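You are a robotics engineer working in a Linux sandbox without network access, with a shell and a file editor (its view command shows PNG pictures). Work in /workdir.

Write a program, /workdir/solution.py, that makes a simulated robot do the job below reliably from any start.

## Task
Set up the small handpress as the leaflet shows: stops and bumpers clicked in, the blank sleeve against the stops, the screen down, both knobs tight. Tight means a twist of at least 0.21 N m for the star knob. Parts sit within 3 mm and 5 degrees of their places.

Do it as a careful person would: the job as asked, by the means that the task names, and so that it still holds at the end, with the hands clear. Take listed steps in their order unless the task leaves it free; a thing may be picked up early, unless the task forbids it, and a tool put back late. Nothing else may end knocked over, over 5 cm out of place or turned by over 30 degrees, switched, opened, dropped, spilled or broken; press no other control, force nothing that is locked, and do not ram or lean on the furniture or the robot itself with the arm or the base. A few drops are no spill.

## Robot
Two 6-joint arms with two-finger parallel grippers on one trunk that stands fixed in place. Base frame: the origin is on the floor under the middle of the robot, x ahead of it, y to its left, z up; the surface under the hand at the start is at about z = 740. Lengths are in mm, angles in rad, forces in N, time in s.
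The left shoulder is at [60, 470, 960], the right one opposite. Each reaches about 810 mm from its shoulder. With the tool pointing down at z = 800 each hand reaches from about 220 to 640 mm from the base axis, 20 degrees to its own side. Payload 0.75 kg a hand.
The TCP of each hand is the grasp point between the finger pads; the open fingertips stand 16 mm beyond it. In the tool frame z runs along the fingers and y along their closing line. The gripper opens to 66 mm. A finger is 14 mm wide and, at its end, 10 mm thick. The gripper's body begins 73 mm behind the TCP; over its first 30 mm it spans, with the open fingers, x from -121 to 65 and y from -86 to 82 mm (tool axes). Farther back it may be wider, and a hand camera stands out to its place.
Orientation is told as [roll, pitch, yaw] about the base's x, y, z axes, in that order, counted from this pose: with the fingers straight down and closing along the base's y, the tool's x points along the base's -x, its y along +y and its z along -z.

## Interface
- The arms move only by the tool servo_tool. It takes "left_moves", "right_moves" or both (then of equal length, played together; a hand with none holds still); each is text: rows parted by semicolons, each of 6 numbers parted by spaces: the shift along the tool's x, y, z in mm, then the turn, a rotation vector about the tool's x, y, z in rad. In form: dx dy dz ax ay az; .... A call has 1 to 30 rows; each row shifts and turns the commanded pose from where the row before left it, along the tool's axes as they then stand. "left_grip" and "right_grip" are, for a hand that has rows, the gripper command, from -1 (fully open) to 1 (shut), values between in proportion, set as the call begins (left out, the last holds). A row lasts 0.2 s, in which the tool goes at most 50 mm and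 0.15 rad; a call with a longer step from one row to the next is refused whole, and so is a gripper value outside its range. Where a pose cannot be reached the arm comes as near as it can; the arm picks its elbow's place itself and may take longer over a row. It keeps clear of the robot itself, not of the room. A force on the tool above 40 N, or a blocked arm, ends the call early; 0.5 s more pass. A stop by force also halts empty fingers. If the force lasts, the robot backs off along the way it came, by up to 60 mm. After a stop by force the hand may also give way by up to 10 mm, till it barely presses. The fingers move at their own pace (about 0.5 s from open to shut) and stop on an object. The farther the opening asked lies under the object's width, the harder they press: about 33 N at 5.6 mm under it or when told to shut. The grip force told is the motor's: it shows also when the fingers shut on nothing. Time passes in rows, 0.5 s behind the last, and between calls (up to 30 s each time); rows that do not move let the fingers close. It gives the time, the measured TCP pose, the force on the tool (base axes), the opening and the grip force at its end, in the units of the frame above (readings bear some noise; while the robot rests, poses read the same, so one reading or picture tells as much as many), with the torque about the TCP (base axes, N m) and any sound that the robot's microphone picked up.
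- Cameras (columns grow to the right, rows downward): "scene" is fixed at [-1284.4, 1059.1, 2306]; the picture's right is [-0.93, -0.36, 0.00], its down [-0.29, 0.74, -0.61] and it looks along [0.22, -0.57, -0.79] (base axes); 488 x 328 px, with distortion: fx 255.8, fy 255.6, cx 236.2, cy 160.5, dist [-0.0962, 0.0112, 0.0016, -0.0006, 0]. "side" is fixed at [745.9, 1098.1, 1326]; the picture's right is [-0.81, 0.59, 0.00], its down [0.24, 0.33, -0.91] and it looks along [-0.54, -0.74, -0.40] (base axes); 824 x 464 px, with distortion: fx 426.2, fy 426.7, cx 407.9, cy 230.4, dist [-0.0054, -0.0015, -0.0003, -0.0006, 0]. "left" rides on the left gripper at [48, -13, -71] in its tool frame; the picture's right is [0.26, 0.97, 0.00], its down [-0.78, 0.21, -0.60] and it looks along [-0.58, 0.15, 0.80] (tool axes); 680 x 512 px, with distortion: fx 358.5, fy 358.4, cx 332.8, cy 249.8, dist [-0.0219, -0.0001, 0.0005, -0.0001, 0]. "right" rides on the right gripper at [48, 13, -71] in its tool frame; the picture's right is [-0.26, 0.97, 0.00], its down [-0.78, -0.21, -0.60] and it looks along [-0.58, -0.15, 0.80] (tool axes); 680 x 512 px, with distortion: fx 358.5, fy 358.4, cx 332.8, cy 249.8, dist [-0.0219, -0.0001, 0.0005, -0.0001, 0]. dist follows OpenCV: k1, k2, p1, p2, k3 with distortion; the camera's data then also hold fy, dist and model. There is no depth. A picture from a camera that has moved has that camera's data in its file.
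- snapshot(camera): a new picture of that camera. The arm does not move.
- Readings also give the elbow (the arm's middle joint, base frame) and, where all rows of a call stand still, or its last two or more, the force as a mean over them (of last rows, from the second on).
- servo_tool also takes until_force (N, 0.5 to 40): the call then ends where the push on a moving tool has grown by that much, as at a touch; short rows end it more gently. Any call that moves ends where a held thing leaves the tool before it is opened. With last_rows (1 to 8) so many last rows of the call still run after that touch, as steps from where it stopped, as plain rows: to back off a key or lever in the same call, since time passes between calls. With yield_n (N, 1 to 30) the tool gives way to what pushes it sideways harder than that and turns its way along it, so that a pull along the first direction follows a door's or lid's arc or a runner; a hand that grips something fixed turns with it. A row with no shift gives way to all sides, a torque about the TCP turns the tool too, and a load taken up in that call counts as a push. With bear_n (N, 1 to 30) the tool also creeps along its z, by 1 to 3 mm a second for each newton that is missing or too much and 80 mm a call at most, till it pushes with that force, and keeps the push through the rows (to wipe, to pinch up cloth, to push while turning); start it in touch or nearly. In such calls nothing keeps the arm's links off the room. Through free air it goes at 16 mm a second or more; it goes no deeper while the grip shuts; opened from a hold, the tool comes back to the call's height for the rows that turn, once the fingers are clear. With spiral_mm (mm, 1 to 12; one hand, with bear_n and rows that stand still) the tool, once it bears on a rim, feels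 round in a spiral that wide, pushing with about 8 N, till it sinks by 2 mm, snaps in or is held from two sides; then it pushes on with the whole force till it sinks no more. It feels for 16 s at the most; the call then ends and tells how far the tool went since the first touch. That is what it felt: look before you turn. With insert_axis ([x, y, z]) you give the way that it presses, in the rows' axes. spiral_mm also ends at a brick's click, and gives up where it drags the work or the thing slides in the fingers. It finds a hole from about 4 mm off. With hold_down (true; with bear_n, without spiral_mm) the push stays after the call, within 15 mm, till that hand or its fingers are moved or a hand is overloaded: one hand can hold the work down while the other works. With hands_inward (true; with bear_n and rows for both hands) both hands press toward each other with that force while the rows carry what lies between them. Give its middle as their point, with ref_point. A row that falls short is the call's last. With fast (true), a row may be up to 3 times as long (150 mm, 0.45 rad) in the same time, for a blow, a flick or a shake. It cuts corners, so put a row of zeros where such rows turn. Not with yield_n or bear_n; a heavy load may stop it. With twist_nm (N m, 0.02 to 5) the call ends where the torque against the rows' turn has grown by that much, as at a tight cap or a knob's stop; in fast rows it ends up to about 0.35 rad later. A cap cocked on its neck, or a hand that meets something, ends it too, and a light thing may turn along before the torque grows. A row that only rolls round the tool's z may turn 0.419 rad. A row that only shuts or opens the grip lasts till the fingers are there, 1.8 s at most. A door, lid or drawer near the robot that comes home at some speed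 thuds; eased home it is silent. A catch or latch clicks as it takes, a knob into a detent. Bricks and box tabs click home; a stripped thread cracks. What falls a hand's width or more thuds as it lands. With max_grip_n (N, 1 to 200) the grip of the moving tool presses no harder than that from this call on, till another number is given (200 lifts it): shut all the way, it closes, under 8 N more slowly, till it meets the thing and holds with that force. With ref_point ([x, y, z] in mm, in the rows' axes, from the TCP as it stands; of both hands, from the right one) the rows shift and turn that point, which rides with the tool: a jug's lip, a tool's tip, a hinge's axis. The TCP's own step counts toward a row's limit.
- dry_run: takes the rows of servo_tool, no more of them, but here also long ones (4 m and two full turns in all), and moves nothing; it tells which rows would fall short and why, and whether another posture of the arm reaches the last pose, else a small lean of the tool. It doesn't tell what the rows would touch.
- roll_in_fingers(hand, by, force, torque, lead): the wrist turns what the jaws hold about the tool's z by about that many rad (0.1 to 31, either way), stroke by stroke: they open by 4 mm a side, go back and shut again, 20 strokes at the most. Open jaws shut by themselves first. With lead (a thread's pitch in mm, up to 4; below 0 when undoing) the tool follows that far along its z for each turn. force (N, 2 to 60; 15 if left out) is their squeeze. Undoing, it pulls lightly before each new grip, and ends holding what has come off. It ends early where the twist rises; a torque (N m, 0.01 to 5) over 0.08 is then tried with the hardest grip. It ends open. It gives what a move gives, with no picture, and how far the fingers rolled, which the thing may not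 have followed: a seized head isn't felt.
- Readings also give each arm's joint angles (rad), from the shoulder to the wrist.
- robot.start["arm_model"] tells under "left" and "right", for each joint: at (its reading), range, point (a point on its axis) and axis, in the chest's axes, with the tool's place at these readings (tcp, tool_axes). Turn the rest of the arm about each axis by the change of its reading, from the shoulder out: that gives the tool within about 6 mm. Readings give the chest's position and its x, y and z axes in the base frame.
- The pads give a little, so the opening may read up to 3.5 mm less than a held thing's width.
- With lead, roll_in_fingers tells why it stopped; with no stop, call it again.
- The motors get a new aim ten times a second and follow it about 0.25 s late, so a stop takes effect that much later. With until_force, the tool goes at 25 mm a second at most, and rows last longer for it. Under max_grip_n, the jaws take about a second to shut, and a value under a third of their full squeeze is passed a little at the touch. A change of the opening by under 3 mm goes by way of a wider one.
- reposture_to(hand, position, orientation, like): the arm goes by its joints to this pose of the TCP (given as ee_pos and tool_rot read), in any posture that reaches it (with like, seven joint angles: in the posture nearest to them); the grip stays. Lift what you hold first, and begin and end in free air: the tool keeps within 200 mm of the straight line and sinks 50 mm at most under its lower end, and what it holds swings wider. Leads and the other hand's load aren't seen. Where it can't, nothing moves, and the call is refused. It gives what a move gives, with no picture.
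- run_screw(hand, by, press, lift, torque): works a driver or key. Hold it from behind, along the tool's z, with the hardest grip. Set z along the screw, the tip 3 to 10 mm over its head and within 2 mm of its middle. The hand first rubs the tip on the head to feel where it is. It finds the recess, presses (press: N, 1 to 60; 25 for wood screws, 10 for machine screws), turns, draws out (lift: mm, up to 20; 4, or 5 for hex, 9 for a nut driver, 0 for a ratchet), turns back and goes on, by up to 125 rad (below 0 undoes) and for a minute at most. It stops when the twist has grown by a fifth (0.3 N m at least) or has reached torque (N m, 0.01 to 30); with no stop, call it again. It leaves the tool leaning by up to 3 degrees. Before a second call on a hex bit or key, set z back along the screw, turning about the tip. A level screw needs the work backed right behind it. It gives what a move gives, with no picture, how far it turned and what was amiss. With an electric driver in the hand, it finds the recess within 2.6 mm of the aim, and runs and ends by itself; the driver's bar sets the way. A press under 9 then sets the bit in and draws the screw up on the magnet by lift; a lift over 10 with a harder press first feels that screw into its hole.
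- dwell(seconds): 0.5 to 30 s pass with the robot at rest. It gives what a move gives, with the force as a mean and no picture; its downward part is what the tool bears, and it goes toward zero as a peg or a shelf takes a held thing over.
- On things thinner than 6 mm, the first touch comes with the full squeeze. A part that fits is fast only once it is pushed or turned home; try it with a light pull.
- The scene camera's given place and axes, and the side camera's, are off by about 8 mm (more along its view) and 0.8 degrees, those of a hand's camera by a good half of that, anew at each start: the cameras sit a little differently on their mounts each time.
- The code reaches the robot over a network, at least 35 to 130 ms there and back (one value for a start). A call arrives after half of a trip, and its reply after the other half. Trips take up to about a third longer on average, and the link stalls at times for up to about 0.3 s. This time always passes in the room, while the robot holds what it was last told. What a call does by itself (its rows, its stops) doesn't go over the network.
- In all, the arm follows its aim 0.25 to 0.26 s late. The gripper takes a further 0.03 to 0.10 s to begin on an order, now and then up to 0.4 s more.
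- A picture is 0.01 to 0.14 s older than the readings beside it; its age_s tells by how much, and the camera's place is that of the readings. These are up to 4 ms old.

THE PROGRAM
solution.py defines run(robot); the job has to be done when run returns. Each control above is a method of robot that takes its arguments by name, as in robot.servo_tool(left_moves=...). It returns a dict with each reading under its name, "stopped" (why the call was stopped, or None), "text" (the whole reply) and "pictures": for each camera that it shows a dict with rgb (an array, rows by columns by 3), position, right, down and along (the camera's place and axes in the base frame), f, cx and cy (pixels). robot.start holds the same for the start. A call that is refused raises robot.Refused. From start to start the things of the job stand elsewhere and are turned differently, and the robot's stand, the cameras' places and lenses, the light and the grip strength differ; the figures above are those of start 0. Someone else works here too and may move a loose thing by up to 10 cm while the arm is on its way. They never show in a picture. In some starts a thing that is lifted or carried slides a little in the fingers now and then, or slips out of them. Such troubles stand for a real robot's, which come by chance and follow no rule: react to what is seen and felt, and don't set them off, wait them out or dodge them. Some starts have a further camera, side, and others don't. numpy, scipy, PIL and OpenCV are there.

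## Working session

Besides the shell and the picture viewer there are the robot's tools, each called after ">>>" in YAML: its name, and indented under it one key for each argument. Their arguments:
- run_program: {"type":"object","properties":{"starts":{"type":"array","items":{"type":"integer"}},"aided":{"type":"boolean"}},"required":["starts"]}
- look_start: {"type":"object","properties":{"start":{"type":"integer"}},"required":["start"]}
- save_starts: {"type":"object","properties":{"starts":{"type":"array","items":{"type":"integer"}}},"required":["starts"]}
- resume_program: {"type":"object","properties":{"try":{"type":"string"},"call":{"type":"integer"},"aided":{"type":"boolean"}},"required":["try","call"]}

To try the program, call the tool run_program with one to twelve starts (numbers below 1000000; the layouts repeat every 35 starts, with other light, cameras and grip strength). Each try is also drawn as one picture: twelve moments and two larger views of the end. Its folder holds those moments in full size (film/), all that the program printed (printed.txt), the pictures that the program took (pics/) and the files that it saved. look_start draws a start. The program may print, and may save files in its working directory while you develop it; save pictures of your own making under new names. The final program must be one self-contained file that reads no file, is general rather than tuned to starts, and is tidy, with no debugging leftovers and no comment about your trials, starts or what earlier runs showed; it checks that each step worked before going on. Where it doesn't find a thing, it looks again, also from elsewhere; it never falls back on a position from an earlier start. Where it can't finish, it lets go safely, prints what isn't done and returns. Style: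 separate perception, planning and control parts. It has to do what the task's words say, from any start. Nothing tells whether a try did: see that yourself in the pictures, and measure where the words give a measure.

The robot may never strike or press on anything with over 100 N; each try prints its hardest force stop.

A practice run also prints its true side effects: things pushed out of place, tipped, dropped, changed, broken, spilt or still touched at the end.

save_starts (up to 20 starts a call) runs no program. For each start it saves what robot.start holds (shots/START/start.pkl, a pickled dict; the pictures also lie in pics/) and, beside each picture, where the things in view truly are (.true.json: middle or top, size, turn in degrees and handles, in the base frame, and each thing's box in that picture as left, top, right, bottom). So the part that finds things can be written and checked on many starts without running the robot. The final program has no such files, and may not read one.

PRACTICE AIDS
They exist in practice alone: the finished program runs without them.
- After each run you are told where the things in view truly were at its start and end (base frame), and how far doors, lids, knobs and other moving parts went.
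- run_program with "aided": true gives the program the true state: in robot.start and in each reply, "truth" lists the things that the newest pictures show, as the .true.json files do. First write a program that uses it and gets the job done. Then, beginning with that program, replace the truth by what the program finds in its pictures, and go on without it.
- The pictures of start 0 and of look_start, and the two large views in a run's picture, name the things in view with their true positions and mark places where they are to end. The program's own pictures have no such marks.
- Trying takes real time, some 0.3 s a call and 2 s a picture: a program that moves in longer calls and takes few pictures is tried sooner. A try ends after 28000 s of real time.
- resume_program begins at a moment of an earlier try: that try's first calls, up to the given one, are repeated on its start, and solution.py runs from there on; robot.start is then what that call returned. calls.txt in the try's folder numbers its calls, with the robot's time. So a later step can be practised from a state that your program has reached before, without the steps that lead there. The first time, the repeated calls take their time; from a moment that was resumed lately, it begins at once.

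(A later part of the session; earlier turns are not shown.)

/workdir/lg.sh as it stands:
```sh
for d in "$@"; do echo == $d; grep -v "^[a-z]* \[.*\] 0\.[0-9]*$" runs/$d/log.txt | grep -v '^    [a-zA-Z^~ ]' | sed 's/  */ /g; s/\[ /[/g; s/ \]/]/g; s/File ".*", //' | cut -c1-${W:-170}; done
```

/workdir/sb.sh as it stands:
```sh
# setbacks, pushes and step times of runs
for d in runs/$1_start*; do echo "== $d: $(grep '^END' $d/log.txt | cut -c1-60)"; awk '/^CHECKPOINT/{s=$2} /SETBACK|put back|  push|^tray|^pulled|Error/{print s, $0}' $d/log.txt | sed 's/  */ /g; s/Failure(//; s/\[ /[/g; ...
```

```bash
cd /workdir && cat src/33_find.py; ls runs | tail -12; bash sb.sh 048
```

```text
# ----------------------------------------------------------------------------
# Perception: searching for things
# ----------------------------------------------------------------------------

def tones(rgb):
    """Lightness, redness and yellowness of colours."""
    r, g, b = np.moveaxis(np.log(rgb.astype(np.float32) + 10), -1, 0)
    return np.stack([g, r - g, g - b], -1)


class Relief:
    """Top views of a part of the table at many heights; an edge stands out in the one at its own height."""

    CELL, RISE = 1.5, 3.0

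    def __init__(self, views, low, high):
        self.views, self.corner = views, np.array(low[:2], float)
        self.size = tuple(((np.array(high[:2]) - self.corner) / self.CELL).astype(int))
        self.pictures = [cv2.undistort(np.dstack([tones(view.rgb), view.free() / np.float32(255)]), view.K, view.dist)
                         for view in views]
        self.spots = np.moveaxis(np.indices(self.size), 0, -1) * self.CELL + self.corner
        self.layers = {}

    def layer(self, k):
        """Per cell of the k-th top view: the edge that runs there, as a doubled angle, and the tones."""
        if k not in self.layers:
            z, edges, sums = k * self.RISE, np.zeros(self.size, np.complex64), np.zeros((*self.size, 4), np.float32)
            for view, picture in zip(self.views, self.pictures):
                height = view.origin[2] - z
                seen = (view.on_plane(BORDER, z).clip(view.origin - 2 * height, view.origin + 2 * height)[:, :2]
                        - self.corner) / self.CELL
                low, high = np.clip([seen.min(0), seen.max(0)], 0, self.size).astype(int)
                if np.any(high - low < 8):
                    continue
                origin = np.r_[self.corner + low * self.CELL, z] - view.origin
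                to_pixels = view.K @ view.pose[:3, :3].T @ np.c_[self.CELL * Y, self.CELL * X, origin]
                top = cv2.warpPerspective(picture, to_pixels, tuple((high - low)[::-1].tolist()),
                                          flags=cv2.INTER_LINEAR | cv2.WARP_INVERSE_MAP)
                x, y = (origin[a] + self.CELL * np.arange(high[a] - low[a], dtype=np.float32) for a in (0, 1))
                steep = np.maximum(1 - (x[:, None] ** 2 + y ** 2) / np.float32(2 * height) ** 2, 0)
                weight = steep * (cv2.erode(top[..., 3], np.ones((3, 3), np.uint8)) > 0.99)
                slope = cv2.Sobel(top[..., :3], -1, 0, 1) + 1j * cv2.Sobel(top[..., :3], -1, 1, 0)
                edge = np.sum(slope ** 2, -1)
                window = np.s_[low[0]:high[0], low[1]:high[1]]
                edges[window] += weight * edge / (np.abs(edge) + 0.2)
                sums[window] += weight[..., None] * top
            self.layers[k] = edges / (sums[..., 3] + 0.3), (sums[..., :3] / (sums[..., 3:] + 1e-6)).astype(np.float16)
        return self.layers[k]

    def edges(self, k, blur, heights):
        """The k-th top view's edges, blurred, but none where the given heights reach up to it."""
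        pairs = (self.layer(k)[0] * (heights < k * self.RISE)).view(np.float32).reshape(*self.size, 2)
        return cv2.GaussianBlur(pairs, (0, 0), blur / self.CELL).view(np.complex64).ravel()

    def tones(self, z):
        return cv2.GaussianBlur(self.layer(round(z / self.RISE))[1].astype(np.float32), (0, 0), 2)

    def match(self, points, tangents, cells, edges):
        """How well an outline lies on the top views' edges, for each of some cells as its origin.

        Its four sides and its middle count for themselves, so that one long edge does not pass for all of it.
        """
        sides, counts = np.zeros((5, len(cells)), np.complex64), np.zeros((5, 1), np.float32)
        inner = 0.3 * np.linalg.norm(points[:, :2], axis=1).max()
        for (x, y, z), (u, v, _) in zip(points.tolist(), tangents.tolist()):
            moved = cells + (round(x / self.CELL) * self.size[1] + round(y / self.CELL))
            side = 4 if np.hypot(x, y) < inner < 10 else 2 + (y > 0) if abs(u) > abs(v) else int(x > 0)
            sides[side] += edges(round(z / self.RISE)).take(moved, mode="clip") * complex(v, u) ** 2
            counts[side] += 1
        used = counts[:, 0] > 1
        return np.exp(np.log(np.maximum(sides.real[used] / counts[used], 0) + 0.03).mean(0))

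    def guesses(self, kind, ground, tone, rises, count):
        """Likely poses of a kind of thing that rests at one of some heights over the table, a few for each place."""
        corners, core = kind.shape.corners(), kind.shape.solids[0].corners.mean(0)
        radius = np.linalg.norm(corners[:, :2], axis=1).max()
        blur, stride = (1.6, 2) if radius < 40 else (3.0, 3)
        heights, near = ground.heights(self.spots, 2), np.ones([int(min(radius, 70)) | 1] * 2, np.uint8)
        lowest, highest = cv2.erode(heights, near), cv2.dilate(heights, near)
        blanked = heights + min(np.ptp(corners[:, 2]) - 6, 3)
        edges, found = functools.cache(lambda k: self.edges(k, blur, blanked)), []
        for rise, tilt in itertools.product(rises, kind.rests):
            z, rest = ground.table + rise, pose(R=rot(Y * tilt))
            rest = shifted(rest, (z - carry(rest, corners)[:, 2].min()) * Z - carry(rest, core) * [1, 1, 0])
            middle, chosen = carry(rest, core)[2], np.zeros(self.size, bool)
            chosen[::stride, ::stride] = True
            if len(rises) > 1:
                chosen &= (lowest < z + 2) & (highest > z - 4) & (heights < middle + 4)
            if kind.colour and chosen.any():
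                chosen &= kind.colour(*np.moveaxis(self.tones(middle) - tone, -1, 0))
            if radius < 40 and chosen.any():
                busy = np.abs(edges(round(middle / self.RISE))).reshape(self.size)
                chosen &= cv2.blur(busy, (int(1.8 * radius),) * 2) > 0.04
            if not chosen.any():
                continue
            cells, spots, outline = np.flatnonzero(chosen), self.spots[chosen], kind.shape.from_above(rest)
            span = 2 * np.pi / ((kind.fold or 6) if abs(np.sin(tilt)) < 0.01 else 1)
            for yaw in np.linspace(0, span, int(span * radius / (5 * blur)) + 2)[1:]:
                scores = self.match(*(part @ rot(-Z * yaw) for part in outline), cells, edges)
                for _ in range(count):
                    x, y = spots[scores.argmax()]
                    found.append((scores.max(), np.array([x, y]), level(x, y, 0, yaw) @ rest))
                    scores[(np.abs(spots[:, 0] - x) < 12) & (np.abs(spots[:, 1] - y) < 12)] = -1
        groups = []
        for score, spot, T in sorted(found, key=lambda guess: -guess[0]):
            group = next((poses for centre, poses in groups if np.abs(spot - centre).max() < 12), None)
            if group is None and len(groups) < count:
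                groups.append((spot, [T]))
            elif group and len(group) < 6 and not any(kind.alike(T, other) for other in group):
                group.append(T)
        return [poses for _, poses in groups]


def judge(kind, T, views, things):
    """Fit a guess to the views, at its own tilt unless another is clearly better. Returns the merit and the pose."""
    corners = carry(T, kind.shape.corners())
    views = [view for view in views if view.shows(corners).any()]
    others = [(thing.shape, thing.pose) for thing in things if gap(thing.pose, T) < 320]
    if not views:
        return 0.0, T
    small, fits = np.ptp(corners, axis=0).max() < 70, []
    for tilt, penalty in ((0.002, 0.0), (0.2 if small else 0.03, 0.04)):
        T = fit_shape(kind.shape, T, views, (3, 3, 2, tilt, tilt, 0.2 if small else 0.03), others,
                      (5, 3, 2, 2) if small or fits else (9, 6, 4, 2, 2))
        column = carry(T, kind.shape.solids[0].corners.mean(0)) + np.outer(range(0, 16 if small else 1, 2), Z)
        buried = sum(any(shape.distance(carry(inverse(S), column + aside)).min() < 0 for shape, S in others)
                     for aside in raised(circle(4, count=4), 0)) > 2
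        fits.append((0.0 if buried else confirmation(kind.shape, T, views, others) - penalty, T))
        if fits[0][0] < 0.2:
            break
    return max(fits, key=lambda fit: fit[0])


def search(kind, relief, things, ground, tone, rises, count=1, hints=()):
    """The poses of up to so many things of a kind among those that are known, the surest first."""
    finds = [judge(kind, T, relief.views, things) for T in hints]
    for poses in relief.guesses(kind, ground, tone, rises, count + 2 + 2 * (kind.colour is None)):
        if len(kind.rests) == 1 and kind.fold == 1:
            poses = [poses[0], poses[0] @ level(0, 0, 0, np.pi)]
        fits = [judge(kind, T, relief.views, things) for T in poses[:2]]
        if max(fit[0] for fit in fits) > 0.3:
            fits += [judge(kind, T, relief.views, things) for T in poses[2:]]
        finds.append(max(fits, key=lambda fit: fit[0]))
    best, apart = [], 0.8 * np.ptp(kind.shape.corners(), axis=0)[:2].min()
    for merit, T in sorted(finds, key=lambda find: -find[0]):
        if all(gap(T, other) > apart for _, other in best):
            best.append((merit, T))
    log("  search", kind.name, *["%.2f %s t%.0f y%.0f" % (m, T[:3, 3].round(), tilt_of(T) / DEG, yaw_of(T) / DEG) for m, T in best[:count + 1]])
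    return [T for merit, T in best[:count] if merit > kind.sure]


046_start16
046_start17
046_start23
046_start29
046_start7
047_start7
048_start35
048_start36
048_start42
048_start51
048_start58
048_start64
== runs/048_start35: END 3 t 734.5 peak MB 494.848 cpu 182.000379185
s0 pulled 28 [-28.7 -1.99 -1.46] [-26.93 -1.69 0.32]
s1 SETBACK 'the stop is not where it was') t 138 92 
s3 SETBACK 'the stop does not go in') t 374 241 
s3 SETBACK 'no hand can press there') t 452 283 
  (+9 repeats)
== runs/048_start36: END 4 t 726.5 peak MB 545.176 cpu 191.699628609
s0 pulled 41 [-42.53 1.08 -1.02] [-41.15 1.62 0.7]
s0 SETBACK 'the platen is not where it was') t 94 59 
s0 SETBACK 'the platen slipped from the fingers') t 143 94 
s4 SETBACK 'no hand can press there') t 500 332 
  (+10 repeats)
== runs/048_start42: END 0 t 1069.7 peak MB 529.432 cpu 483.00646861
s0 pulled 41 [-42.61 2.09 0.69] [-38.63 -2.85 -0.6]
s0 SETBACK 'the platen slipped from the fingers') t 121 82 
s0 SETBACK 'the platen is not to be found') t 187 132 
  (+10 repeats)
== runs/048_start51: END 13 t 1975.4 peak MB 452.408 cpu 246.046329815
s0 pulled 41 [0. 0. 0.] [1.08 0.3 -0.28]
s0 pulled 42 [-44.75 4.38 -0.38] [-40.84 4.86 -0.77]
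s1 SETBACK 'the stop is not where it was') t 160 104 
s4 SETBACK 'the bumper is not where it was') t 368 232 
s4 SETBACK 'no hand can press there') t 456 281 
s5 SETBACK 'no hand can press there') t 538 334 
s8 SETBACK 'the jaw does not go in') t 862 526 
s8 put back [342.48 -33.71 814.55]
s9 tray [-41. 0. 0.] [-40.13 0.37 0.23] [-38.99 0.05 0.11]
  (+4 repeats)
== runs/048_start58: END 4 t 613.5 peak MB 542.188 cpu 180.269268669
s0 SETBACK 'the platen slipped from the fingers') t 84 50 
s4 SETBACK 'no hand can press there') t 425 272 
  (+10 repeats)
== runs/048_start64: END 4 t 881.8 peak MB 454.084 cpu 203.958669451
s0 pulled 41 [0. 0. 0.] [-0.52 -0.4 0.58]
s0 pulled 40 [0. 0. 0.] [-0.5 -0.44 0.34]
s1 pulled 39 [0. 0. 0.] [-1.07 0.45 0.27]
s1 SETBACK 'the stop does not go in') t 288 193 
s2 pulled 39 [0. 0. 0.] [-0.99 0.46 0.51]
s2 pulled 40 [0. 0. 0.] [-0.93 0.54 0.45]
s3 pulled 39 [0. 0. 0.] [-1.04 0.46 0.6]
s4 pulled 39 [0. 0. 0.] [-1.01 0.53 0.41]
s4 pulled 40 [0. 0. 0.] [-1.05 0.47 0.43]
s4 SETBACK 'no hand can press there') t 698 468 
  (+17 repeats)
```

```bash
cd /workdir && W=150 bash lg.sh 048_start51 | head -330
```

```text
== 048_start51
 search bed 0.85 [484. 2. 770.] t0 y0
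cal 842 0.18 [484.42 2.65 770.02] 0.07525120441018429
 search screen 0.94 [508. 391. 758.] t0 y-177
 search platen 0.77 [457. 205. 757.] t0 y172
 search sleeve 0.78 [475. -405. 760.] t0 y-180 0.28 [513. -404. 759.] t0 y-180
 search squeegee 0.61 [602. -292. 752.] t2 y90 0.20 [712. -116. 750.] t0 y177
 search tray 0.73 [475. -306. 749.] t0 y0
 search board 0.85 [470. 301. 747.] t0 y172 0.22 [438. -568. 748.] t0 y180
 search knob 0.81 [415. -259. 748.] t0 y75 0.80 [407. -313. 749.] t0 y16 0.27 [592. -189. 770.] t169 y34
 search jaw 0.73 [345. -339. 753.] t14 y72 0.72 [679. -310. 744.] t14 y22 0.40 [445. 386. 757.] t14 y92
 search stop 0.74 [479. -164. 748.] t0 y61 0.71 [395. -202. 761.] t0 y61 0.67 [343. -168. 749.] t48 y86 0.23 [625. 427. 769.] t48 y8
 search bumper 0.83 [524. -157. 750.] t0 y62 0.83 [594. -191. 757.] t0 y28 0.30 [409. -329. 757.] t0 y60
CHECKPOINT s0 32 30.6
 bed [1.4 0.34 -0.25 -0.02 0.04 0.01] 0.80
 hook [1.57 0.63 2.13]
 recognise bed 0.77 [-0.31 -0.03 -0.04 -0.22 -0.02 -0.03]
 bed [-0.01 -0. 0.02 -0.24 0.01 -0.] 0.77
pulled 41 [0. 0. 0.] [1.08 0.3 -0.28]
 bed [0.3 0.17 -0.02 0.21 0.03 0.05] 0.80
 hook [0.12 0.11 1.38]
 drag [-2.03 -2.06 -3.23] [-6. 0.62 0.97]
 drag [-3.7 -2.56 -2.95] [-8. 1.39 1.85]
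 drag [-5.65 -3.25 -2.83] [-10. 2.36 2.7]
 drag [-9.28 -3.73 -2.61] [-11.75 3.48 3.49]
 drag [-13.14 -3.45 -2.54] [-13.4 4.52 4.25]
 drag [-19.44 -2.28 -2.29] [-14.08 5.2 4.93]
 drag [-27.35 -0.13 -1.92] [-14.12 5.24 5.51]
 drag [-37.2 1.88 -1.31] [-13.38 4.68 5.9]
 drag [-44.93 3.36 -0.88] [-12.16 3.67 6.16]
 recognise bed 0.85 [-1.46 4.38 -0.5 -0.03 -0.04 -1.07]
 bed [-0.01 -0. 0.02 -0.05 0. -0.] 0.85
pulled 42 [-44.75 4.38 -0.38] [-40.84 4.86 -0.77]
leg platen [456.57 205.13 757.47] 0.6 t 103
 reach platen left tilt 10 66.0 [1.52 -1.08 -0.2 -0.07 0.13 0.03] 0.73 0.68
 inhand [0.22 0.26 0.08 0.08 -0.8 0.09] 0.72 open 49.7
leg platen [455.29 205.77 780.72] 0.4 held t 121
 inhand [-0.11 0.04 -0.05 0.14 0.12 -0.14] 0.72 open 49.7
 bed [0.12 -2.63 1.85 -0. -0.02 0.07] 0.77
 lead (2, 8, 6, 4, 4.5) [7.76 -3.19 14.8 -8.06 -2.19 0.03] [-0.5 -0.2 -0.1]
 lead (2, 8, -2, 4, 4.5) [0.81 -0.91 9.47 -8.14 -1.4 0.67] [9.9 -8.3 -5.5]
 lead (0, 8, -1, 4, 4) [0.78 -1.14 7.85 -8.2 0.33 0.61] [0. 3.4 -0.4]
 lead (0, 8, -1, -2, 4) [0.45 0.63 7.4 -8.25 -0.27 -0.15] [11.1 -14.9 -5.8]
 lead (0, 0, -1, -1, 2) [0.19 1.37 4.24 0.09 -0.11 -0.17] [-1.5 2.2 1.6]
 lead (0, 0, 0, 0, 0) [0.28 1.14 -0.17 0.18 0.27 -0.16] [-4.1 5.7 1.]
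 platen left -0.24950180577945957 [0.35 1.08 -0.25 0.08 0.54 -0.17]
 bed [-0.54 1.06 0.12 -0.13 0.04 -0.03] 0.76
 recognise platen 0.84 [-0.67 -0.06 -0.8 -0.1 -0.6 0.13]
 miss platen [0.21 -0.02 -1.12 0.11 -0.1 -0.01]
 proud [-1. -1.23]
CHECKPOINT s1 99 149.9
leg stop [343.31 -167.97 748.55] 1.8 t 150
 reach stop right tilt 40 52.0 [0.74 0.35 -0.02 0. 0. -0.05] 0.47 0.31
SETBACK Failure('the stop is not where it was') t 160 104 
 recognise bed 0.82 [0.15 0.18 0.39 -0.05 0.03 0.01]
 bed [-0.02 -0.07 0.05 -0.13 0.04 0.] 0.83
 recognise stop 0.55 [-0.02 -0.21 -0.34 2.91 -0.08 4.59]
 miss stop [-172.15 -234.29 -23.89 -44.71 -0.68 0.]
leg stop [343.28 -168.19 748.21] 1.8 t 183
 reach stop right tilt 40 52.0 [0.36 0.21 -0.01 -0.02 0. -0.91] 0.59 0.42
 inhand [-1.37 -0.16 -0.68 0.11 4.42 -0.43] 0.31 open 20.1
leg stop [343.89 -167.06 777.54] 1.5 held t 196
 inhand [0.12 -0.05 0.05 0.06 -0.06 -0.22] 0.36 open 20.1
 bed [1.36 1.16 -1.66 0.04 -0.06 -0.13] 0.69
 tap 0 1 [-2.25 4.] [-2.24 3.95] [-2.33 4.33 0.73]
 tap 1 1 [-0.75 -0.25] [-1.16 0.05] [-1.23 -0.14 -0.24]
 tap 2 2 [0.25 -0.25] [0.26 -0.3] [-1.01 0.25 -1.47] [-0.79 0.04 -3.74]
 bed [-1.45 0.81 -0.39 -0.02 0.01 0.16] 0.80
 recognise stop 0.66 [-1.43 0.35 -1.34 2.5 -2.71 2.46]
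 miss stop [-0.11 0.08 0.83 2.11 -2.16 0.]
 press 12 -0.1742068644475694 ['heard: snap']
CHECKPOINT s2 157 244.6
leg stop [479.5 -163.67 748.11] 1.2 t 245
 reach stop right tilt 15 52.0 [0.92 0.89 -0.03 -0.03 0.02 -0.] 0.50 0.63
 inhand [0.19 -0.15 0.09 -0.06 0.29 0.06] 0.61 open 20.1
leg stop [477.27 -162.33 776.24] 0.8 held t 260
 inhand [0.25 -0.07 0.12 0.12 0.09 -0.13] 0.51 open 20.1
 bed [0.5 -0.01 -0.09 0.04 -0. -0.17] 0.77
 tap 0 1 [-3.75 2.25] [-2.7 2.23] [-3.02 2.37 -1.16] [-2.47 3.22 -1.]
 tap 1 2 [0.25 0.25] [0.46 0.55] [-0.28 0.5 -2.04] [-0.4 0.79 -4.86]
 bed [0.04 0.71 -0.23 0. 0.07 0.16] 0.81
 recognise stop 0.69 [-0.11 -0.47 0.74 3.58 -3.76 -3.09]
 miss stop [-0.02 0.19 0.49 4.16 -4.15 -0.]
 press 12 0.6878587150707745 ['heard: snap']
CHECKPOINT s3 194 304.3
leg stop [394.61 -202.14 761.36] 1.4 t 304
 reach stop right tilt 5 52.0 [0.99 0.48 -0.02 -0. 0.01 -0.] 0.52 0.61
 inhand [0.12 -0.12 0.05 0.01 2.85 -0.01] 0.58 open 20.0
leg stop [396.15 -201.48 792.39] 0.4 held t 320
 inhand [0. -0.01 0.01 0.03 -0.02 -0.02] 0.67 open 20.0
 bed [-0.04 -1.01 0.21 -0.04 -0.03 -0.08] 0.73
 tap 0 1 [-2.25 4.] [-0.25 3.71] [-0.17 3.2 -1.36] [-0.22 3.26 -1.32]
 tap 1 1 [0.5 0.25] [0.14 -0.34] [-0.04 0.02 -2.33] [0.24 -0.16 -4.76]
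 bed [-0.09 1. -0.26 0.19 -0.01 0.13] 0.72
 recognise stop 0.64 [0.31 1.75 -1.76 6.08 -5.19 -0.21]
 miss stop [0.78 1.2 -0.67 5.65 -4.1 -0.]
 press 12 1.0747177287918248 ['heard: snap']
CHECKPOINT s4 229 360.5
leg bumper [523.66 -157.3 749.5] 1.2 t 360
 reach bumper right tilt 15 50.0 [-4.65 0.57 -0. -0. -0. -0.] 0.06 0.06
SETBACK Failure('the bumper is not where it was') t 368 232 
 recognise bed 0.79 [-0.43 -2.97 2.31 -0.23 0.01 -0.09]
 bed [-0.14 0.01 0.1 -0.12 0.02 0.03] 0.83
 recognise bumper 0.05 [0.27 -2.18 0.18 0. -0. 0.04]
 search bumper 0.75 [539. -142. 749.] t57 y-132 0.25 [421. -282. 769.] t13 y59
 miss bumper [252.1 -235.45 -22.95 41.71 -38.59 0.]
leg bumper [538.78 -142.32 748.98] 2.0 t 400
 reach bumper right tilt -30 50.0 [0.32 0.26 -0.03 -0. -0. 0.3] 0.60 0.51
 inhand [-0.91 -0.22 -0.47 -0.05 0.03 -0.09] 0.47 open 18.3
leg bumper [540.2 -141.93 778.51] 1.3 held t 416
 inhand [-0.02 -0.06 -0.01 -0.02 -0.01 -0.05] 0.51 open 18.3
 bed [-0.26 1.96 -1.66 0.12 -0.02 -0.13] 0.69
 tap 0 1 [4. 2.25] [4.5 1.7] [5.11 1.39 0.21] [5.75 1.69 0.09]
 tap 1 1 [0. 0.] [-0.12 -0.5] [-0.07 -1.45 -1.28] [-0.03 -1.55 -3.16]
 bed [-0.62 -2.53 1.52 -0.23 0.06 0.06] 0.84
 recognise bumper 0.78 [-1.16 -2.17 -1.03 0. -0. -0.74]
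 miss bumper [-0.22 0.04 1.99 -0.34 -1.04 0.]
SETBACK Failure('no hand can press there') t 456 281 
 recognise bed 0.79 [0.92 0.58 -0.32 -0.05 -0.05 0.04]
 bed [-0.17 0.04 0.25 -0.13 0.01 0.05] 0.82
 bed [-0.63 -0.54 -0.09 -0.05 0.02 -0.17] 0.73
 recognise bumper 0.72 [0.56 -0.06 -0.69 0. 0. -2.16]
 miss bumper [0.11 -0.29 1.42 -0.41 -1. -0.]
 press 12 -0.9345271823350458 ['heard: snap']
CHECKPOINT s5 298 482.3
leg bumper [593.8 -191.3 757.49] 1.2 t 482
 reach bumper right tilt 15 50.0 [1.04 -0.46 -0.06 0. 0.02 0.] 0.67 0.59
 inhand [-0.84 -0.16 -0.42 0.04 0.1 -0.04] 0.64 open 18.5
leg bumper [593.06 -191.32 780.94] 0.8 held t 500
 inhand [-0.03 -0.08 -0.04 0.01 -0.13 -0.01] 0.68 open 18.5
 bed [0.89 2.29 -1.5 0.19 -0.03 0.] 0.62
 tap 0 1 [-4.25 -1.] [-3.83 -2.12] [-3.51 -1.92 -0.25] [-3. -1.52 -0.14]
 tap 1 2 [0. 0.] [0.87 -0.06] [1.57 0.24 -0.36] [1.91 0.71 -0.31]
 tap 2 1 [-0.5 0.25] [-0.43 0.74] [-0.58 0.85 -1.33] [-0.76 1.02 -4.92]
 bed [-0.17 0.49 -0.24 -0.16 -0.01 0.01] 0.87
 recognise bumper 0.80 [0.74 -0.93 1.24 0. -0. 0.46]
 miss bumper [0.31 -0.01 2.1 0.06 -0.54 0.]
SETBACK Failure('no hand can press there') t 538 334 
 recognise bed 0.79 [0.19 -2.32 1.67 -0.13 0.03 0.11]
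 bed [-0.2 0. 0.15 -0.17 -0. 0.07] 0.81
 bed [0.05 -0.75 0.13 0.05 0.07 -0.] 0.80
 recognise bumper 0.74 [0.24 -3.07 1.53 0. 0. 1.72]
 miss bumper [0.39 0.48 1.53 0.03 -0.61 0.]
SETBACK Failure('no hand can press there') t 556 345 
 recognise bed 0.80 [0.02 1. -0.07 -0.1 -0. -0.06]
 bed [-0.13 -0. 0.08 -0.13 0.02 0.05] 0.84
 bed [0.2 -0.92 0.03 -0.07 0.05 -0.07] 0.83
 recognise bumper 0.73 [0.08 0.07 0.11 0. 0. 3.76]
 miss bumper [0.44 0.25 1.53 0.13 -0.62 0.]
SETBACK Failure('no hand can press there') t 576 356 
 recognise bed 0.79 [0.2 0.96 -0.17 -0.01 -0. 0.02]
 bed [-0.2 -0.02 0.1 -0.1 0.02 0.05] 0.82
 bed [0.1 -1.22 -0.21 -0.02 0.05 -0.06] 0.76
 recognise bumper 0.65 [-0.06 -0.11 -0.18 0. 0. 3.7]
 miss bumper [0.26 0.48 1.71 0.14 -0.6 -0.]
SETBACK Failure('no hand can press there') t 595 367 
 recognise bed 0.79 [0.03 1.14 -0.14 -0.14 -0.03 -0.01]
 bed [-0.17 -0. 0.18 -0.15 -0. 0.07] 0.83
 bed [-0.05 -1.04 0.12 -0.01 0.08 -0.05] 0.77
 recognise bumper 0.68 [0. -0.16 -0.08 0. 0. -4.3]
 miss bumper [0.46 0.25 1.4 0.1 -0.62 0.]
 press 12 -3.22712052386521 ['heard: snap']
CHECKPOINT s6 383 626.1
leg sleeve [474.72 -404.5 759.84] 1.8 t 626
 reach sleeve right tilt -25 66.0 [0.32 -0.31 0.02 -0. -0.05 0.02] 0.81 0.64
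 inhand [0.12 0.15 0.13 -0.15 0.4 -0.12] 0.61 open 43.2
leg sleeve [474.49 -403.99 789.2] 1.5 held t 637
 inhand [0.12 -0.03 0.09 -0.12 0.09 -0.01] 0.66 open 43.2
 bed [0.45 2.97 -1.6 0.15 -0.08 0.04] 0.62
 bed [-0.07 0.18 -0.29 -0.19 0.04 -0.05] 0.75
 recognise sleeve 0.86 [0.23 -0.52 -2.87 -0.38 -0.63 -0.03]
 miss sleeve [4.2 -4.07 2.4 0.15 -0.91 -0.1]
 slid [-7.12 6.56 -0.37]
 bed [-0.46 -1.93 1.58 0.1 -0.01 0.01] 0.78
 recognise sleeve 0.79 [-4.13 2.42 -1.44 -0.01 0.05 0.28]
 miss sleeve [0.46 0.23 -0.66 0.03 -0.85 0.16]
CHECKPOINT s7 419 687.1
leg screen [507.86 390.83 757.88] 1.0 t 687
 reach screen left tilt -20 52.0 [1.02 -0.64 -0.08 -0.02 -0.01 -0.07] 0.85 0.75
 inhand [0.19 0.07 0.1 -0.06 -1.57 0.19] 0.66 open 21.4
leg screen [508.08 392.22 783.54] 0.7 held t 701
 inhand [0.11 0.01 0.06 -0.06 -0.14 -0.02] 0.69 open 21.4
 bed [0. 0.31 -1.11 0.1 -0.02 -0.15] 0.47
 bed [0.68 1.18 0.02 -0.01 -0.01 0.28] 0.81
 anchor [-0.12 0.03 0.22 -0.03 -0.03 0.03]
 anchor [-0.2 0.05 -0.22 -0.01 -0. -0.08]
 watched 2 [0.81 2.58 -1.7 0.33 -1.82 0.46] 0.84
 screen at [0.1 -0.45 1.79]
 screen at [-0.06 0.1 -8.47]
 inhand [-0.2 0.51 -0.22 0.95 -4.81 0.98] 0.20 open 21.4
 bed [-0.11 0.06 0.17 -0. -0. -0.01] 0.82
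 anchor [-0.15 0.04 0.15 -0.01 -0.01 0.03]
 anchor [0.1 0.03 -0.14 0. 0. -0.08]
 watched 2 [0.24 0.17 0.08 -0.11 -0.04 0.03] 0.83
 holes [0.79 -0.37 26.02]
 screen left 0.08362636778417709 [0.75 0.38 0.08 -0.08 0.04 0.07]
 bed [-0.47 -1.48 1.01 -0.15 0.03 -0.04] 0.85
 recognise screen 0.89 [-0.46 -1.82 1.11 0.02 -0.08 0.1]
 miss screen [0.74 0.03 0.25 0.09 -0.07 0.21]
 proud [0.41 0.07]
CHECKPOINT s8 461 753.7
leg jaw [345.26 -338.76 752.65] 3.8 staged t 754
 reach jaw right tilt -5 66.0 [-0.35 0.62 -0.12 -0.03 -0.03 -0.15] 0.77 0.50
 inhand [-2.65 -0.22 -1.29 -0.07 -7.13 -0.03] 0.47 open 40.7
leg jaw [344.82 -339.6 785.55] 3.4 held staged t 771
 inhand [0.66 -0.3 4.75 0.02 7.84 0.03] 0.33 open 40.7
 bed [0.22 1.99 -1.42 0.16 -0.02 -0.01] 0.63
 set [0.93 1.74 0.88 0.17 0.18 0.66]
leg jaw [343.6 -29.61 795.82] 1.1 t 794
 reach jaw left tilt 35 66.0 [-0.44 -5.75 0.19 -0.28 -0.04 0.28] 0.77 0.57
 inhand [-1.25 0.21 -0.74 -0.12 -0.57 -0.16] 0.65 open 40.9
leg jaw [343.91 -34.22 823.43] 0.5 held t 810
 inhand [0.18 0.31 0.02 -0.01 -0.43 -0.14] 0.71 open 40.9
 bed [0.24 -0.62 -0.27 0.01 0.03 -0.43] 0.60
 tap 0 2 [0.25 4.5] [-0.11 2.97] [0.56 2.16 1.66]
 tap 1 2 [-1.5 -0.25] [-1.59 0.08] [-1.81 -0.6 1.72] [-1.48 -0.93 1.61]
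 tap 2 1 [-0.5 0.] [-0.34 0.06] [-0.87 -0.05 1.94] [-1. 0.23 1.97]
 tap 3 2 [-2.75 0.] [-3.09 -0.23] [-3.42 -0.31 1.61] [-3.17 -0.42 1.57]
 tap 4 2 [-2. 1.25] [-2.45 0.96] [-2.87 0.09 1.75] [-2.71 -0.07 1.53]
 tap 5 1 [-0.75 -1.5] [-1.19 -1.94] [-1.65 -2.44 1.76] [-1.69 -2.48 1.68]
 tap 6 1 [-1. 1.25] [-1.19 2.2] [-2.08 1.31 1.91] [-2.16 0.97 1.88]
SETBACK Failure('the jaw does not go in') t 862 526 
 recognise bed 0.84 [-0.77 0.49 -0.21 -0.1 -0.13 0.35]
 bed [0.53 -0.01 -0.05 -0.15 -0.01 -0.03] 0.82
leg jaw [335.92 469.25 988.62] 0.5 held t 878
 inhand [-0.02 0.12 -0.02 -0.02 0.06 -0.11] 0.74 open 40.9
 bed [0.35 -0.73 0.42 0.15 0.03 -0.24] 0.57
 tap 0 1 [0.25 4.5] [0.5 3.66] [1.1 3.37 1.64]
 tap 1 2 [-1.5 -0.25] [-1.18 -0.68] [-2.23 -1.79 1.53] [-2.16 -2.45 1.68]
 tap 2 1 [-2. 0.25] [-2.18 0.44] [-2.68 -0.27 1.7] [-3.19 -0.06 1.7]
 tap 3 1 [-0.75 0.5] [-0.59 0.81] [-1.35 0.16 1.48] [-1.9 0.5 1.56]
 tap 4 1 [-0.5 -1.25] [0.53 -0.95] [0.03 -0.53 1.32] [-0.28 -0.31 1.45]
 tap 5 1 [-1.25 -1.5] [-0.23 -1.14] [-1.81 -2.01 1.16] [-1.74 -2.31 1.24]
 tap 6 1 [-1.5 1.5] [-1.25 1.38] [-2.11 0.62 1.74] [-2.23 0.01 1.8]
SETBACK Failure('the jaw does not go in') t 929 566 
 recognise bed 0.83 [-1.02 0.83 -0.5 0.02 -0.12 0.3]
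 bed [0.5 -0.12 0.07 -0.01 -0.07 -0.06] 0.80
 put back [342.48 -33.71 814.55]
 bed [0.07 -2.57 2.62 -0.03 0.02 0.06] 0.87
 recognise jaw 0.86 [-0.38 2.81 0.56 -0.01 0.01 0.61]
 miss jaw [-238.19 -111.33 0.01 0.1 -0.31 -87.74]
leg jaw [343.38 -31.32 797.84] 1.1 t 967
 reach jaw left tilt 35 66.0 [-0.51 -0.15 -0.16 -0.08 0.05 0.11] 0.78 0.74
 inhand [-0.79 -0.06 -0.38 0.12 0.59 -0.36] 0.65 open 40.5
leg jaw [342.89 -31.4 828.48] 0.5 held t 983
 inhand [0.21 0.15 0.1 0.13 -0.6 0.04] 0.65 open 40.5
 bed [0.19 0.54 -1.25 0.04 0.02 0.17] 0.56
 tap 0 1 [0. 4.5] [-0.34 3.5] [-0.46 3.35 1.57] [-0.3 3.18 1.53]
 tap 1 1 [-1.5 -0.25] [-1.84 -0.66] [-3.26 -1.5 1.34] [-3.39 -1.37 1.43]
 tap 2 1 [-1. 0.25] [-1.09 0.39] [-2.39 0.27 1.42] [-2.54 0.03 1.4]
 tap 3 1 [-0.5 -0.75] [0.36 0.72] [-0.43 0.57 0.93] [-0.4 0.6 -3.46]
 jaw left 2.6558529500953227 [0.68 0.08 2.66 -2.78 2.65 1.36]
 bed [-0.43 0.44 -0.49 -0.1 0. -0.25] 0.73
 recognise jaw 0.66 [-0.61 -0.35 -3.48 2.79 -2.63 -0.15]
 miss jaw [0.19 -0.15 -0.2 0.09 -0.01 1.45]
CHECKPOINT s9 631 1034.8
leg jaw [679.27 -310.32 744.48] inf t 1035
 recognise jaw 0.72 [1.01 -0.05 0.42 -0.01 0.01 0.15]
leg jaw [680.28 -310.37 744.9] inf t 1045
 reach tray right tilt 5 50.0 [0.18 0.63 0.11 -0.11 -0.11 -0.14] 0.65 0.51
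 drag [-4.73 -0.88 0.] [-5.31 0.26 -0.]
 drag [-11.13 -1.04 -0.17] [-5.95 0.58 0.05]
 drag [-18.49 -0.89 -0.1] [-6.2 0.84 0.08]
 drag [-26.1 -0.85 -0.18] [-6.36 1.1 0.13]
 drag [-33.8 0.34 -0.32] [-6.48 1. 0.23]
 drag [-37.35 0.2 -0.11] [-6.79 0.93 0.26]
 drag [-39.55 0.33 0.08] [-6.79 0.83 0.24]
 recognise tray 0.73 [0.97 -0.95 0.46 -0.07 -0.04 -0.37]
tray [-41. 0. 0.] [-40.13 0.37 0.23] [-38.99 0.05 0.11]
 recognise jaw 0.56 [-0.14 -0.07 -0.74 0. 0. -0.11]
leg jaw [680.13 -310.44 744.16] 4.8 staged t 1077
 reach jaw right tilt 10 66.0 [0.37 -0.02 0.13 0.02 -0.11 -0.19] 0.77 0.74
 inhand [-0.46 -0.21 -0.29 0.17 -0.13 -0.17] 0.70 open 41.0
leg jaw [678.52 -311.03 768.1] 4.4 held staged t 1092
 inhand [0.04 -0.08 -0.05 -0.03 -0.14 -0.11] 0.67 open 41.0
 bed [-0.43 0.83 -0.15 0.1 0.04 0.28] 0.16
 set [0.41 -0.24 -0.41 -0.13 -0.52 -0.11]
leg jaw [457.52 -41.09 796.25] 2.1 t 1107
 reach jaw right tilt 50 66.0 [0.34 0.46 0.13 0.19 -0.03 0.23] 0.83 0.75
 inhand [-1.45 -0.09 -0.7 -0.05 -0.48 -0.34] 0.60 open 40.8
leg jaw [459.5 -40.64 826.1] 1.1 held t 1121
 inhand [-0.09 0.01 -0.01 0.01 0.58 0.06] 0.55 open 40.8
 bed [1.24 0.47 0.49 0.04 -0.02 0.32] 0.54
 tap 0 1 [0. 4.5] [-0.01 3.08] [0.02 3.75 0.83] [0.67 4.31 1.24]
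 tap 1 1 [-1.5 0.25] [-1.41 0.43] [-2.05 -0.21 0.72] [-2.04 -0.29 0.58]
 tap 2 1 [-0.25 0.] [-0.57 -0.63] [-1.61 -0.16 0.69] [-1.57 -0.19 0.66]
 tap 3 1 [0. 0.75] [0.29 1.42] [-0.37 -0.44 -4.41]
 jaw left 1.1464071296585416 [-0.23 -0.59 1.15 1.5 1.65 0.18]
 bed [-0.95 0.96 -0.35 -0. 0.08 -0.12] 0.73
 recognise jaw 0.74 [-1.26 0.41 -1.58 -1.78 -2.31 -0.33]
 miss jaw [-0.51 -0.86 0.11 -0.27 -0.74 -0.03]
CHECKPOINT s10 724 1169.1
leg knob [375.72 -259.31 748.88] 3.6 staged t 1169
 reach knob right tilt 0 61.5 [0.64 0.88 -0.04 -0.01 0.06 0.52] 0.61 0.49
 inhand [-0.4 -0.05 -0.22 0.05 -0.43 0.36] 0.77 open 30.6
leg knob [377.6 -257.84 779.98] 3.4 held staged t 1187
 inhand [-0. 0.01 0.03 0.01 -0.04 0.04] 0.77 open 30.6
 bed [0.1 0.32 -0.37 0.06 -0.02 -0.15] 0.52
 set [0.18 0.37 -0.09 -0.3 0.01 0.13]
leg knob [377.82 -34.44 795.92] 1.2 t 1196
 reach knob left tilt 30 61.5 [-0.01 -3.98 0.14 -0.02 -0.01 0.03] 0.75 0.57
 inhand [-0.99 0.18 -0.58 -0.16 -0.16 0.11] 0.52 open 30.0
leg knob [377.55 -36.24 823.95] 0.8 held t 1212
 inhand [0.08 0.15 -0.01 0.06 0.01 -0.03] 0.60 open 30.0
 bed [0.28 -0.51 0.35 0.06 -0.03 -0.28] 0.54
 stud [0.62 -0.62 0.01 -0.06 -0.12 1.69] 0.59
 tap 0 0 [0. 0.] [-0.3 0.56] [0.42 0.26 -2.05] [0.29 0.22 -2.03]
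 tied? [-0.11 0.14 0.11]
 bed [-0.81 -1.26 0.36 -0.16 -0.01 0.26] 0.77
 recognise knob 0.63 [-1.1 1.72 -0.45 -0.01 -0.01 0.72]
 miss knob [0.21 0.22 5.33 0.91 0.38 -0.]
 reach knob left tilt 45 61.5 [1.43 0.39 0.08 0.01 -0.04 -1.23] 0.75 0.51
 strokes 45.0 105.0
 stroke 105 [584.05 77.32 809.74] 
 stroke 105 [583.59 77.59 809.45] 
 stroke 105 [583.44 77.52 809.16] 
 stroke 105 [583.25 77.5 808.87] 
 stroke 105 [583.07 77.7 808.58] 
 stroke 105 [583.15 77.72 808.29] 
 stroke 105 [582.99 77.77 808.] 
 stroke 105 [582.98 77.61 807.7] 
 stroke 105 [582.92 77.85 807.41] 
 stroke 105 [582.7 77.96 807.12] 
 stroke 105 [582.68 78.16 806.83] 
 stroke 105 [582.64 78.23 806.54] 
 stroke 105 [582.57 78.22 806.25] 
 stroke 105 [582.35 78.18 805.96] 
 stroke 105 [581.99 78.63 805.67] 
 stroke 105 [581.8 79. 805.38] 
 stroke 105 [581.53 79.48 805.09] 
```

```bash
cd /workdir && W=150 bash lg.sh 048_start51 | tail -n +331 | grep -v "stroke 1[01][0-9] " | head -90
```

```text
 stroke 2 [580.24 81.83 804.62] stopped in row 2 (left hand): the torque grew by the amount asked; the commanded pose is now the measured one
 stroke 25 [580.64 82.84 804.62] stopped in row 24 (left hand): the torque grew by the amount asked; the commanded pose is now the measured one
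 stroke 3 [580.63 82.82 804.62] stopped in row 4 (left hand): the torque grew by the amount asked; the commanded pose is now the measured one
 bed [-0.88 -4.64 -0.68 0.08 0.06 1.03] 0.36
 recognise bed 0.79 [-1.71 2.78 0.38 -0.14 0.07 1.1]
 bed [0.08 0.14 0.13 -0.1 -0.03 0.16] 0.76
 recognise knob 0.79 [-0.36 0.26 -0.01 -0. 0.01 14.37]
 miss knob [0.46 0.06 -0.48 0.1 0.04 -0.]
CHECKPOINT s11 886 1529.1
leg knob [367.4 -313.16 748.88] 2.3 t 1529
 reach knob right tilt 45 61.5 [-0.02 1.23 -0.06 -0.06 0. -1.48] 0.71 0.61
 inhand [-0.45 0.02 -0.22 -0.06 -0.45 -0.1] 0.52 open 29.9
leg knob [369.29 -310.82 779.05] 1.0 held t 1546
 inhand [0.02 -0.01 0.01 -0.06 -0.08 0.21] 0.53 open 29.9
 bed [0.45 -1.1 -1.17 0.1 0.02 -0.03] 0.22
 stud [-0.64 1.81 -0.01 -0.04 0.06 -0.23] 0.63
 tap 0 2 [0. 0.] [0.09 -0.06] [-0.24 -0.58 -1.85]
 tied? [-0.27 -0.07 -0.26]
 bed [-0.08 1.77 -0.89 0.09 0. -0.09] 0.76
 recognise knob 0.76 [-0.72 0.61 -1.37 -0.12 0.07 -0.07]
 miss knob [-0.07 0.02 5.42 -0.27 -0.22 0.]
 reach knob right tilt 50 61.5 [0.57 3.09 0.25 0.08 0.01 0.48] 0.68 0.32
 strokes 50.0 80.0
 stroke 81 [580.42 -9.7 809.78] 
 stroke 81 [580.24 -10.46 809.55] 
 stroke 80 [580.17 -10.78 809.33] 
 stroke 80 [580.1 -11.01 809.11] 
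 stroke 80 [580.07 -11.16 808.89] 
 stroke 80 [579.98 -11.12 808.66] 
 stroke 80 [579.93 -11.18 808.44] 
 stroke 80 [579.98 -11.3 808.22] 
 stroke 81 [579.96 -11.12 807.99] 
 stroke 80 [580.05 -11.18 807.77] 
 stroke 80 [580.1 -11.09 807.55] 
 stroke 80 [580.18 -11.16 807.32] 
 stroke 80 [580.32 -11.15 807.1] 
 stroke 80 [580.31 -11.17 806.88] 
 stroke 80 [580.39 -11.22 806.66] 
 stroke 80 [580.41 -11.24 806.44] 
 stroke 80 [580.38 -11.14 806.21] 
 stroke 80 [580.34 -11.12 805.99] 
 stroke 80 [580.4 -11.02 805.77] 
 stroke 80 [580.5 -11.11 805.55] 
 stroke 80 [580.6 -11. 805.32] 
 stroke 80 [580.6 -10.91 805.1] 
 stroke 80 [580.65 -10.86 804.88] 
 stroke 80 [580.87 -10.89 804.66] 
 stroke 80 [580.8 -10.92 804.44] 
 stroke 80 [580.82 -10.95 804.33] 
 stroke 30 [580.61 -10.73 804.33] stopped in row 5 (right hand): the torque grew by the amount asked; the commanded pose is now the measured one
 stroke 56 [580.76 -11.23 804.33] 
 stroke 5 [580.49 -11.15 804.33] stopped in row 3 (right hand): the torque grew by the amount asked; the commanded pose is now the measured one
 stroke 30 [580.92 -11.76 804.33] stopped in row 29 (right hand): the torque grew by the amount asked; the commanded pose is now the measured one
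 stroke 0 [580.34 -11.54 804.33] stopped in row 3 (right hand): the torque grew by the amount asked; the commanded pose is now the measured one
 bed [0.32 0.22 0.6 -0.03 0. 0.32] 0.69
 recognise knob 0.52 [0.08 0.39 -0.28 -0.01 -0.03 24.43]
 miss knob [-0.21 -0.66 -0.89 0.03 -0. -0.]
CHECKPOINT s12 1057 1916.3
leg squeegee [562.92 -293.4 751.45] 0.5 t 1916
 reach squeegee right tilt 0 48.0 [1.3 1.97 0.02 -0. 0.05 0.51] 0.64 0.54
 inhand [-0.56 0.02 -0.26 0.11 0.28 -0.01] 0.59 open 17.0
leg squeegee [564.34 -290.08 781.8] 0.2 held t 1927
 inhand [0.55 -0.02 0.26 -0.1 0.16 0.09] 0.66 open 16.9
 bed [0.05 0.29 -0.82 0.04 0.03 -0.15] 0.62
 bed [0.32 -1.73 1.21 -0.05 0.01 -0.06] 0.77
 anchor [0.01 0.04 0.07 -0.03 -0. -0.03]
 watched 1 [-1.19 -0.93 2.27 -1.07 -1.13 0.38] 0.71
 tap 0 1 [0. 4.5] [-0.44 5.35] [0.96 6.71 0.2] [1.38 7.34 0.43]
 tap 1 2 [0. 0.] [-0.65 -0.8] [-1.27 -0.2 -0.37] [0.93 1.23 -7.41]
 squeegee left 0.7147751102505708
 bed [0.52 1.94 -1.42 0.05 0. -0.06] 0.85
 recognise squeegee 0.81 [0.78 1.06 -2.51 -0.01 0.01 0.12]
 miss squeegee [2.04 0.42 -0.3 0.2 0.01 0.24]
END 13 t 1975.4 peak MB 452.408 cpu 246.046329815
```

```bash
cd /workdir && W=150 bash lg.sh 048_start64 | head -60; W=150 bash lg.sh 048_start35 | grep -n -B22 "does not go in" | head -40
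```

```text
== 048_start64
 search bed 0.85 [474. 49. 767.] t0 y-0 0.14 [446. -304. 771.] t0 y2
cal 815 0.18 [473.73 49.4 768.45] -0.19935040672520032
 search screen 0.92 [481. 427. 756.] t0 y1
 search platen 0.74 [485. 289. 756.] t0 y-178 0.16 [394. 652. 757.] t0 y7
 search sleeve 0.85 [469. -393. 757.] t0 y-178 0.32 [507. -392. 756.] t0 y-178
 search squeegee 0.64 [593. -277. 749.] t2 y92 0.22 [726. -142. 749.] t0 y89
 search tray 0.71 [466. -295. 747.] t0 y2
 search board 0.82 [482. 386. 746.] t0 y-179 0.22 [426. -557. 742.] t0 y-179
 search knob 0.85 [358. -310. 746.] t0 y28 0.80 [408. -238. 746.] t0 y69 0.27 [572. -113. 760.] t180 y-2
 search jaw 0.86 [637. -155. 747.] t0 y38 0.72 [285. -252. 747.] t25 y37 0.29 [714. -96. 750.] t180 y-105
 search stop 0.74 [504. -127. 746.] t0 y59 0.71 [326. -109. 746.] t0 y30 0.67 [382. -194. 760.] t0 y63 0.17 [590. 429. 768.] t48 y7
 search bumper 0.83 [575. -112. 747.] t0 y62 0.78 [482. -190. 761.] t0 y62 0.34 [607. -160. 764.] t57 y40
CHECKPOINT s0 33 32.5
 bed [-1.07 -1.03 1.01 -0.05 0.12 -0.05] 0.81
 hook [1.88 -0.94 3.92]
 recognise bed 0.82 [0.56 0.64 -0.41 -0.14 0.03 -0.02]
 bed [-0.01 -0.01 -0.01 -0.17 0.12 0.] 0.81
pulled 41 [0. 0. 0.] [-0.52 -0.4 0.58]
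 bed [-0.43 -0.46 0.45 0.11 -0.01 -0.01] 0.83
 hook [0.98 -0.02 3.85]
 recognise bed 0.82 [0.46 0.43 -0.68 -0.15 0.04 0.01]
 bed [-0.01 -0.01 -0.01 -0.19 0.13 0.] 0.82
pulled 40 [0. 0. 0.] [-0.5 -0.44 0.34]
 bed [-0.45 -0.22 0.72 0.13 -0.01 -0.03] 0.83
 hook [0.93 -0.87 4.06]
 recognise bed 0.84 [0.45 0.31 -0.65 -0.17 0.05 0.03]
 bed [-0.01 -0.01 -0. -0.21 0.14 0.] 0.84
pulled 40 [0. 0. 0.] [-0.5 -0.36 0.41]
leg platen [484.57 288.56 755.99] 0.6 t 113
 reach platen left tilt 5 66.0 [-0.32 -0.93 -0.12 -0.04 0.15 0.01] 0.65 0.52
 inhand [-0.05 0.08 -0. 0.24 -0.11 0.27] 0.72 open 49.9
leg platen [483.41 287.31 780.87] 0.4 held t 129
 inhand [0. 0. 0.04 0.28 0.09 -0.1] 0.72 open 49.9
 bed [-0.11 -0.9 0.28 0.19 -0.05 0.01] 0.67
 lead (2, 8, 6, 4, 4.5) [4.76 -2.6 12.08 -7.95 -1.69 0.23] [0.1 -0.8 -1.3]
 lead (2, 8, -2, 4, 4.5) [-0.81 -0.28 9.43 -7.98 -1.73 0.99] [11. -6.8 -5.7]
 lead (0, 8, -1, 4, 4) [-1.22 -0.99 7.41 -7.72 0.37 0.37] [-0.7 3.6 -0.9]
 lead (0, 8, -1, -2, 4) [-1.84 0.95 7.09 -8.04 -0.36 -0.15] [12.3 -13.4 -5.6]
 lead (0, 0, -1, -1, 2) [-2.21 1.61 2.91 0.07 -0.04 -0.27] [-3.8 2.3 0.1]
 lead (0, 0, 0, 0, 0) [-1.83 1.09 0.1 0.28 0.34 -0.12] [-4.2 4.1 3.2]
 platen left 0.08324253695104744 [-1.66 1.1 0.08 0.21 0.34 -0.24]
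 bed [-0.45 1.64 0.03 -0.16 0.05 -0.05] 0.79
 recognise platen 0.90 [1.56 0.29 -1.26 -0.22 -0.37 0.27]
 miss platen [0.34 -0.23 -1.14 0.15 -0.08 0.09]
 proud [-1.46 -0.82]
CHECKPOINT s1 105 159.1
 bed [-0.64 -0.15 0.28 0.12 -0.01 0.01] 0.80
 hook [1.05 -0.51 3.8]
 recognise bed 0.76 [0.69 0.18 -0.87 -0.07 0. 0.01]
 bed [-0.05 0.03 0.14 -0.09 0.09 0.01] 0.76
pulled 39 [0. 0. 0.] [-1.07 0.45 0.27]
 bed [-0.45 -0.33 0.49 0.02 0.04 -0.01] 0.82
 hook [0.83 -0.2 4.04]
 recognise bed 0.77 [0.46 0.27 -0.47 -0.11 0.03 0.01]
 bed [-0.06 0.03 0.13 -0.13 0.12 0.] 0.77
pulled 39 [0. 0. 0.] [-1.12 0.42 0.43]
 bed [-0.47 -0.3 0.64 0.07 -0.02 -0.06] 0.80
 hook [0.78 -1.91 3.82]
 recognise bed 0.79 [0.52 0.33 -0.68 -0.15 0.08 0.06]
70-leg stop [336.72 -249.43 787.94] 1.4 held t 251
71- inhand [0.57 -0.06 0.3 0.03 -0.05 -0.01] 0.27 open 20.1
72- bed [0.04 0.12 -0.01 0.01 -0.06 0.11] 0.70
73- tap 0 1 [-4. 2.25] [-3.31 2.32] [-1.34 2.63 -4.61] [-1.05 2.52 -7.38]
74- bed [-0.16 0.13 -0.53 0.05 0.12 -0.09] 0.78
75- recognise stop 0.66 [0.72 -2.23 -0.03 4.47 -4.71 -0.36]
76- miss stop [-0.06 -0.03 0.9 4.83 -3.7 -0.]
77- press 12 -1.662612729778857 ['heard: snap']
78-CHECKPOINT s3 181 280.9
79-leg stop [385.86 -232.73 755.85] 2.6 t 281
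80- reach stop right tilt 30 42.0 [-0.25 -0.54 -0.03 0.03 0.01 3.9] 0.51 0.48
81- inhand [-1.27 0.15 -0.66 -0.07 0.31 0.16] 0.51 open 20.0
82-leg stop [387.55 -233.74 788.9] 1.0 held t 295
83- inhand [-0.15 0.05 -0.06 0.02 0.08 -0.05] 0.41 open 20.0
84- bed [-0.75 0.85 0.86 -0.06 -0.17 -0.03] 0.75
85- tap 0 1 [-3.25 -3.25] [-2.54 -3.91] [-1.66 -4.06 0.04] [0.15 -0.99 -5.29]
86- tap 1 5 [-2.75 3.75] [-2.32 2.45] [-2.05 2.52 -4.71] [-1.83 2.47 -4.93]
87- tap 2 3 [-2.75 4.] [-2.96 2.84] [-2.77 3.92 -3.92] [-2.61 4. -3.85]
88- tap 3 0 [-1.5 4.] [-2.79 3.56] [-2.74 4.24 -3.82]
89- tap 4 7 [-1. 3.5] [-3.39 5.37] [-1.77 6.44 -0.83] [-1.02 7.71 -0.76]
90- tap 5 4 [-0.75 2.75] [-0.96 3.88] [-0.86 5.56 -0.88] [-0.77 6.24 -0.89]
91- tap 6 2 [-1.25 1.75] [-2.21 0.87] [-3.04 2.49 -2.97] [-3.38 3.23 -2.98]
92:SETBACK Failure('the stop does not go in') t 374 241 
```

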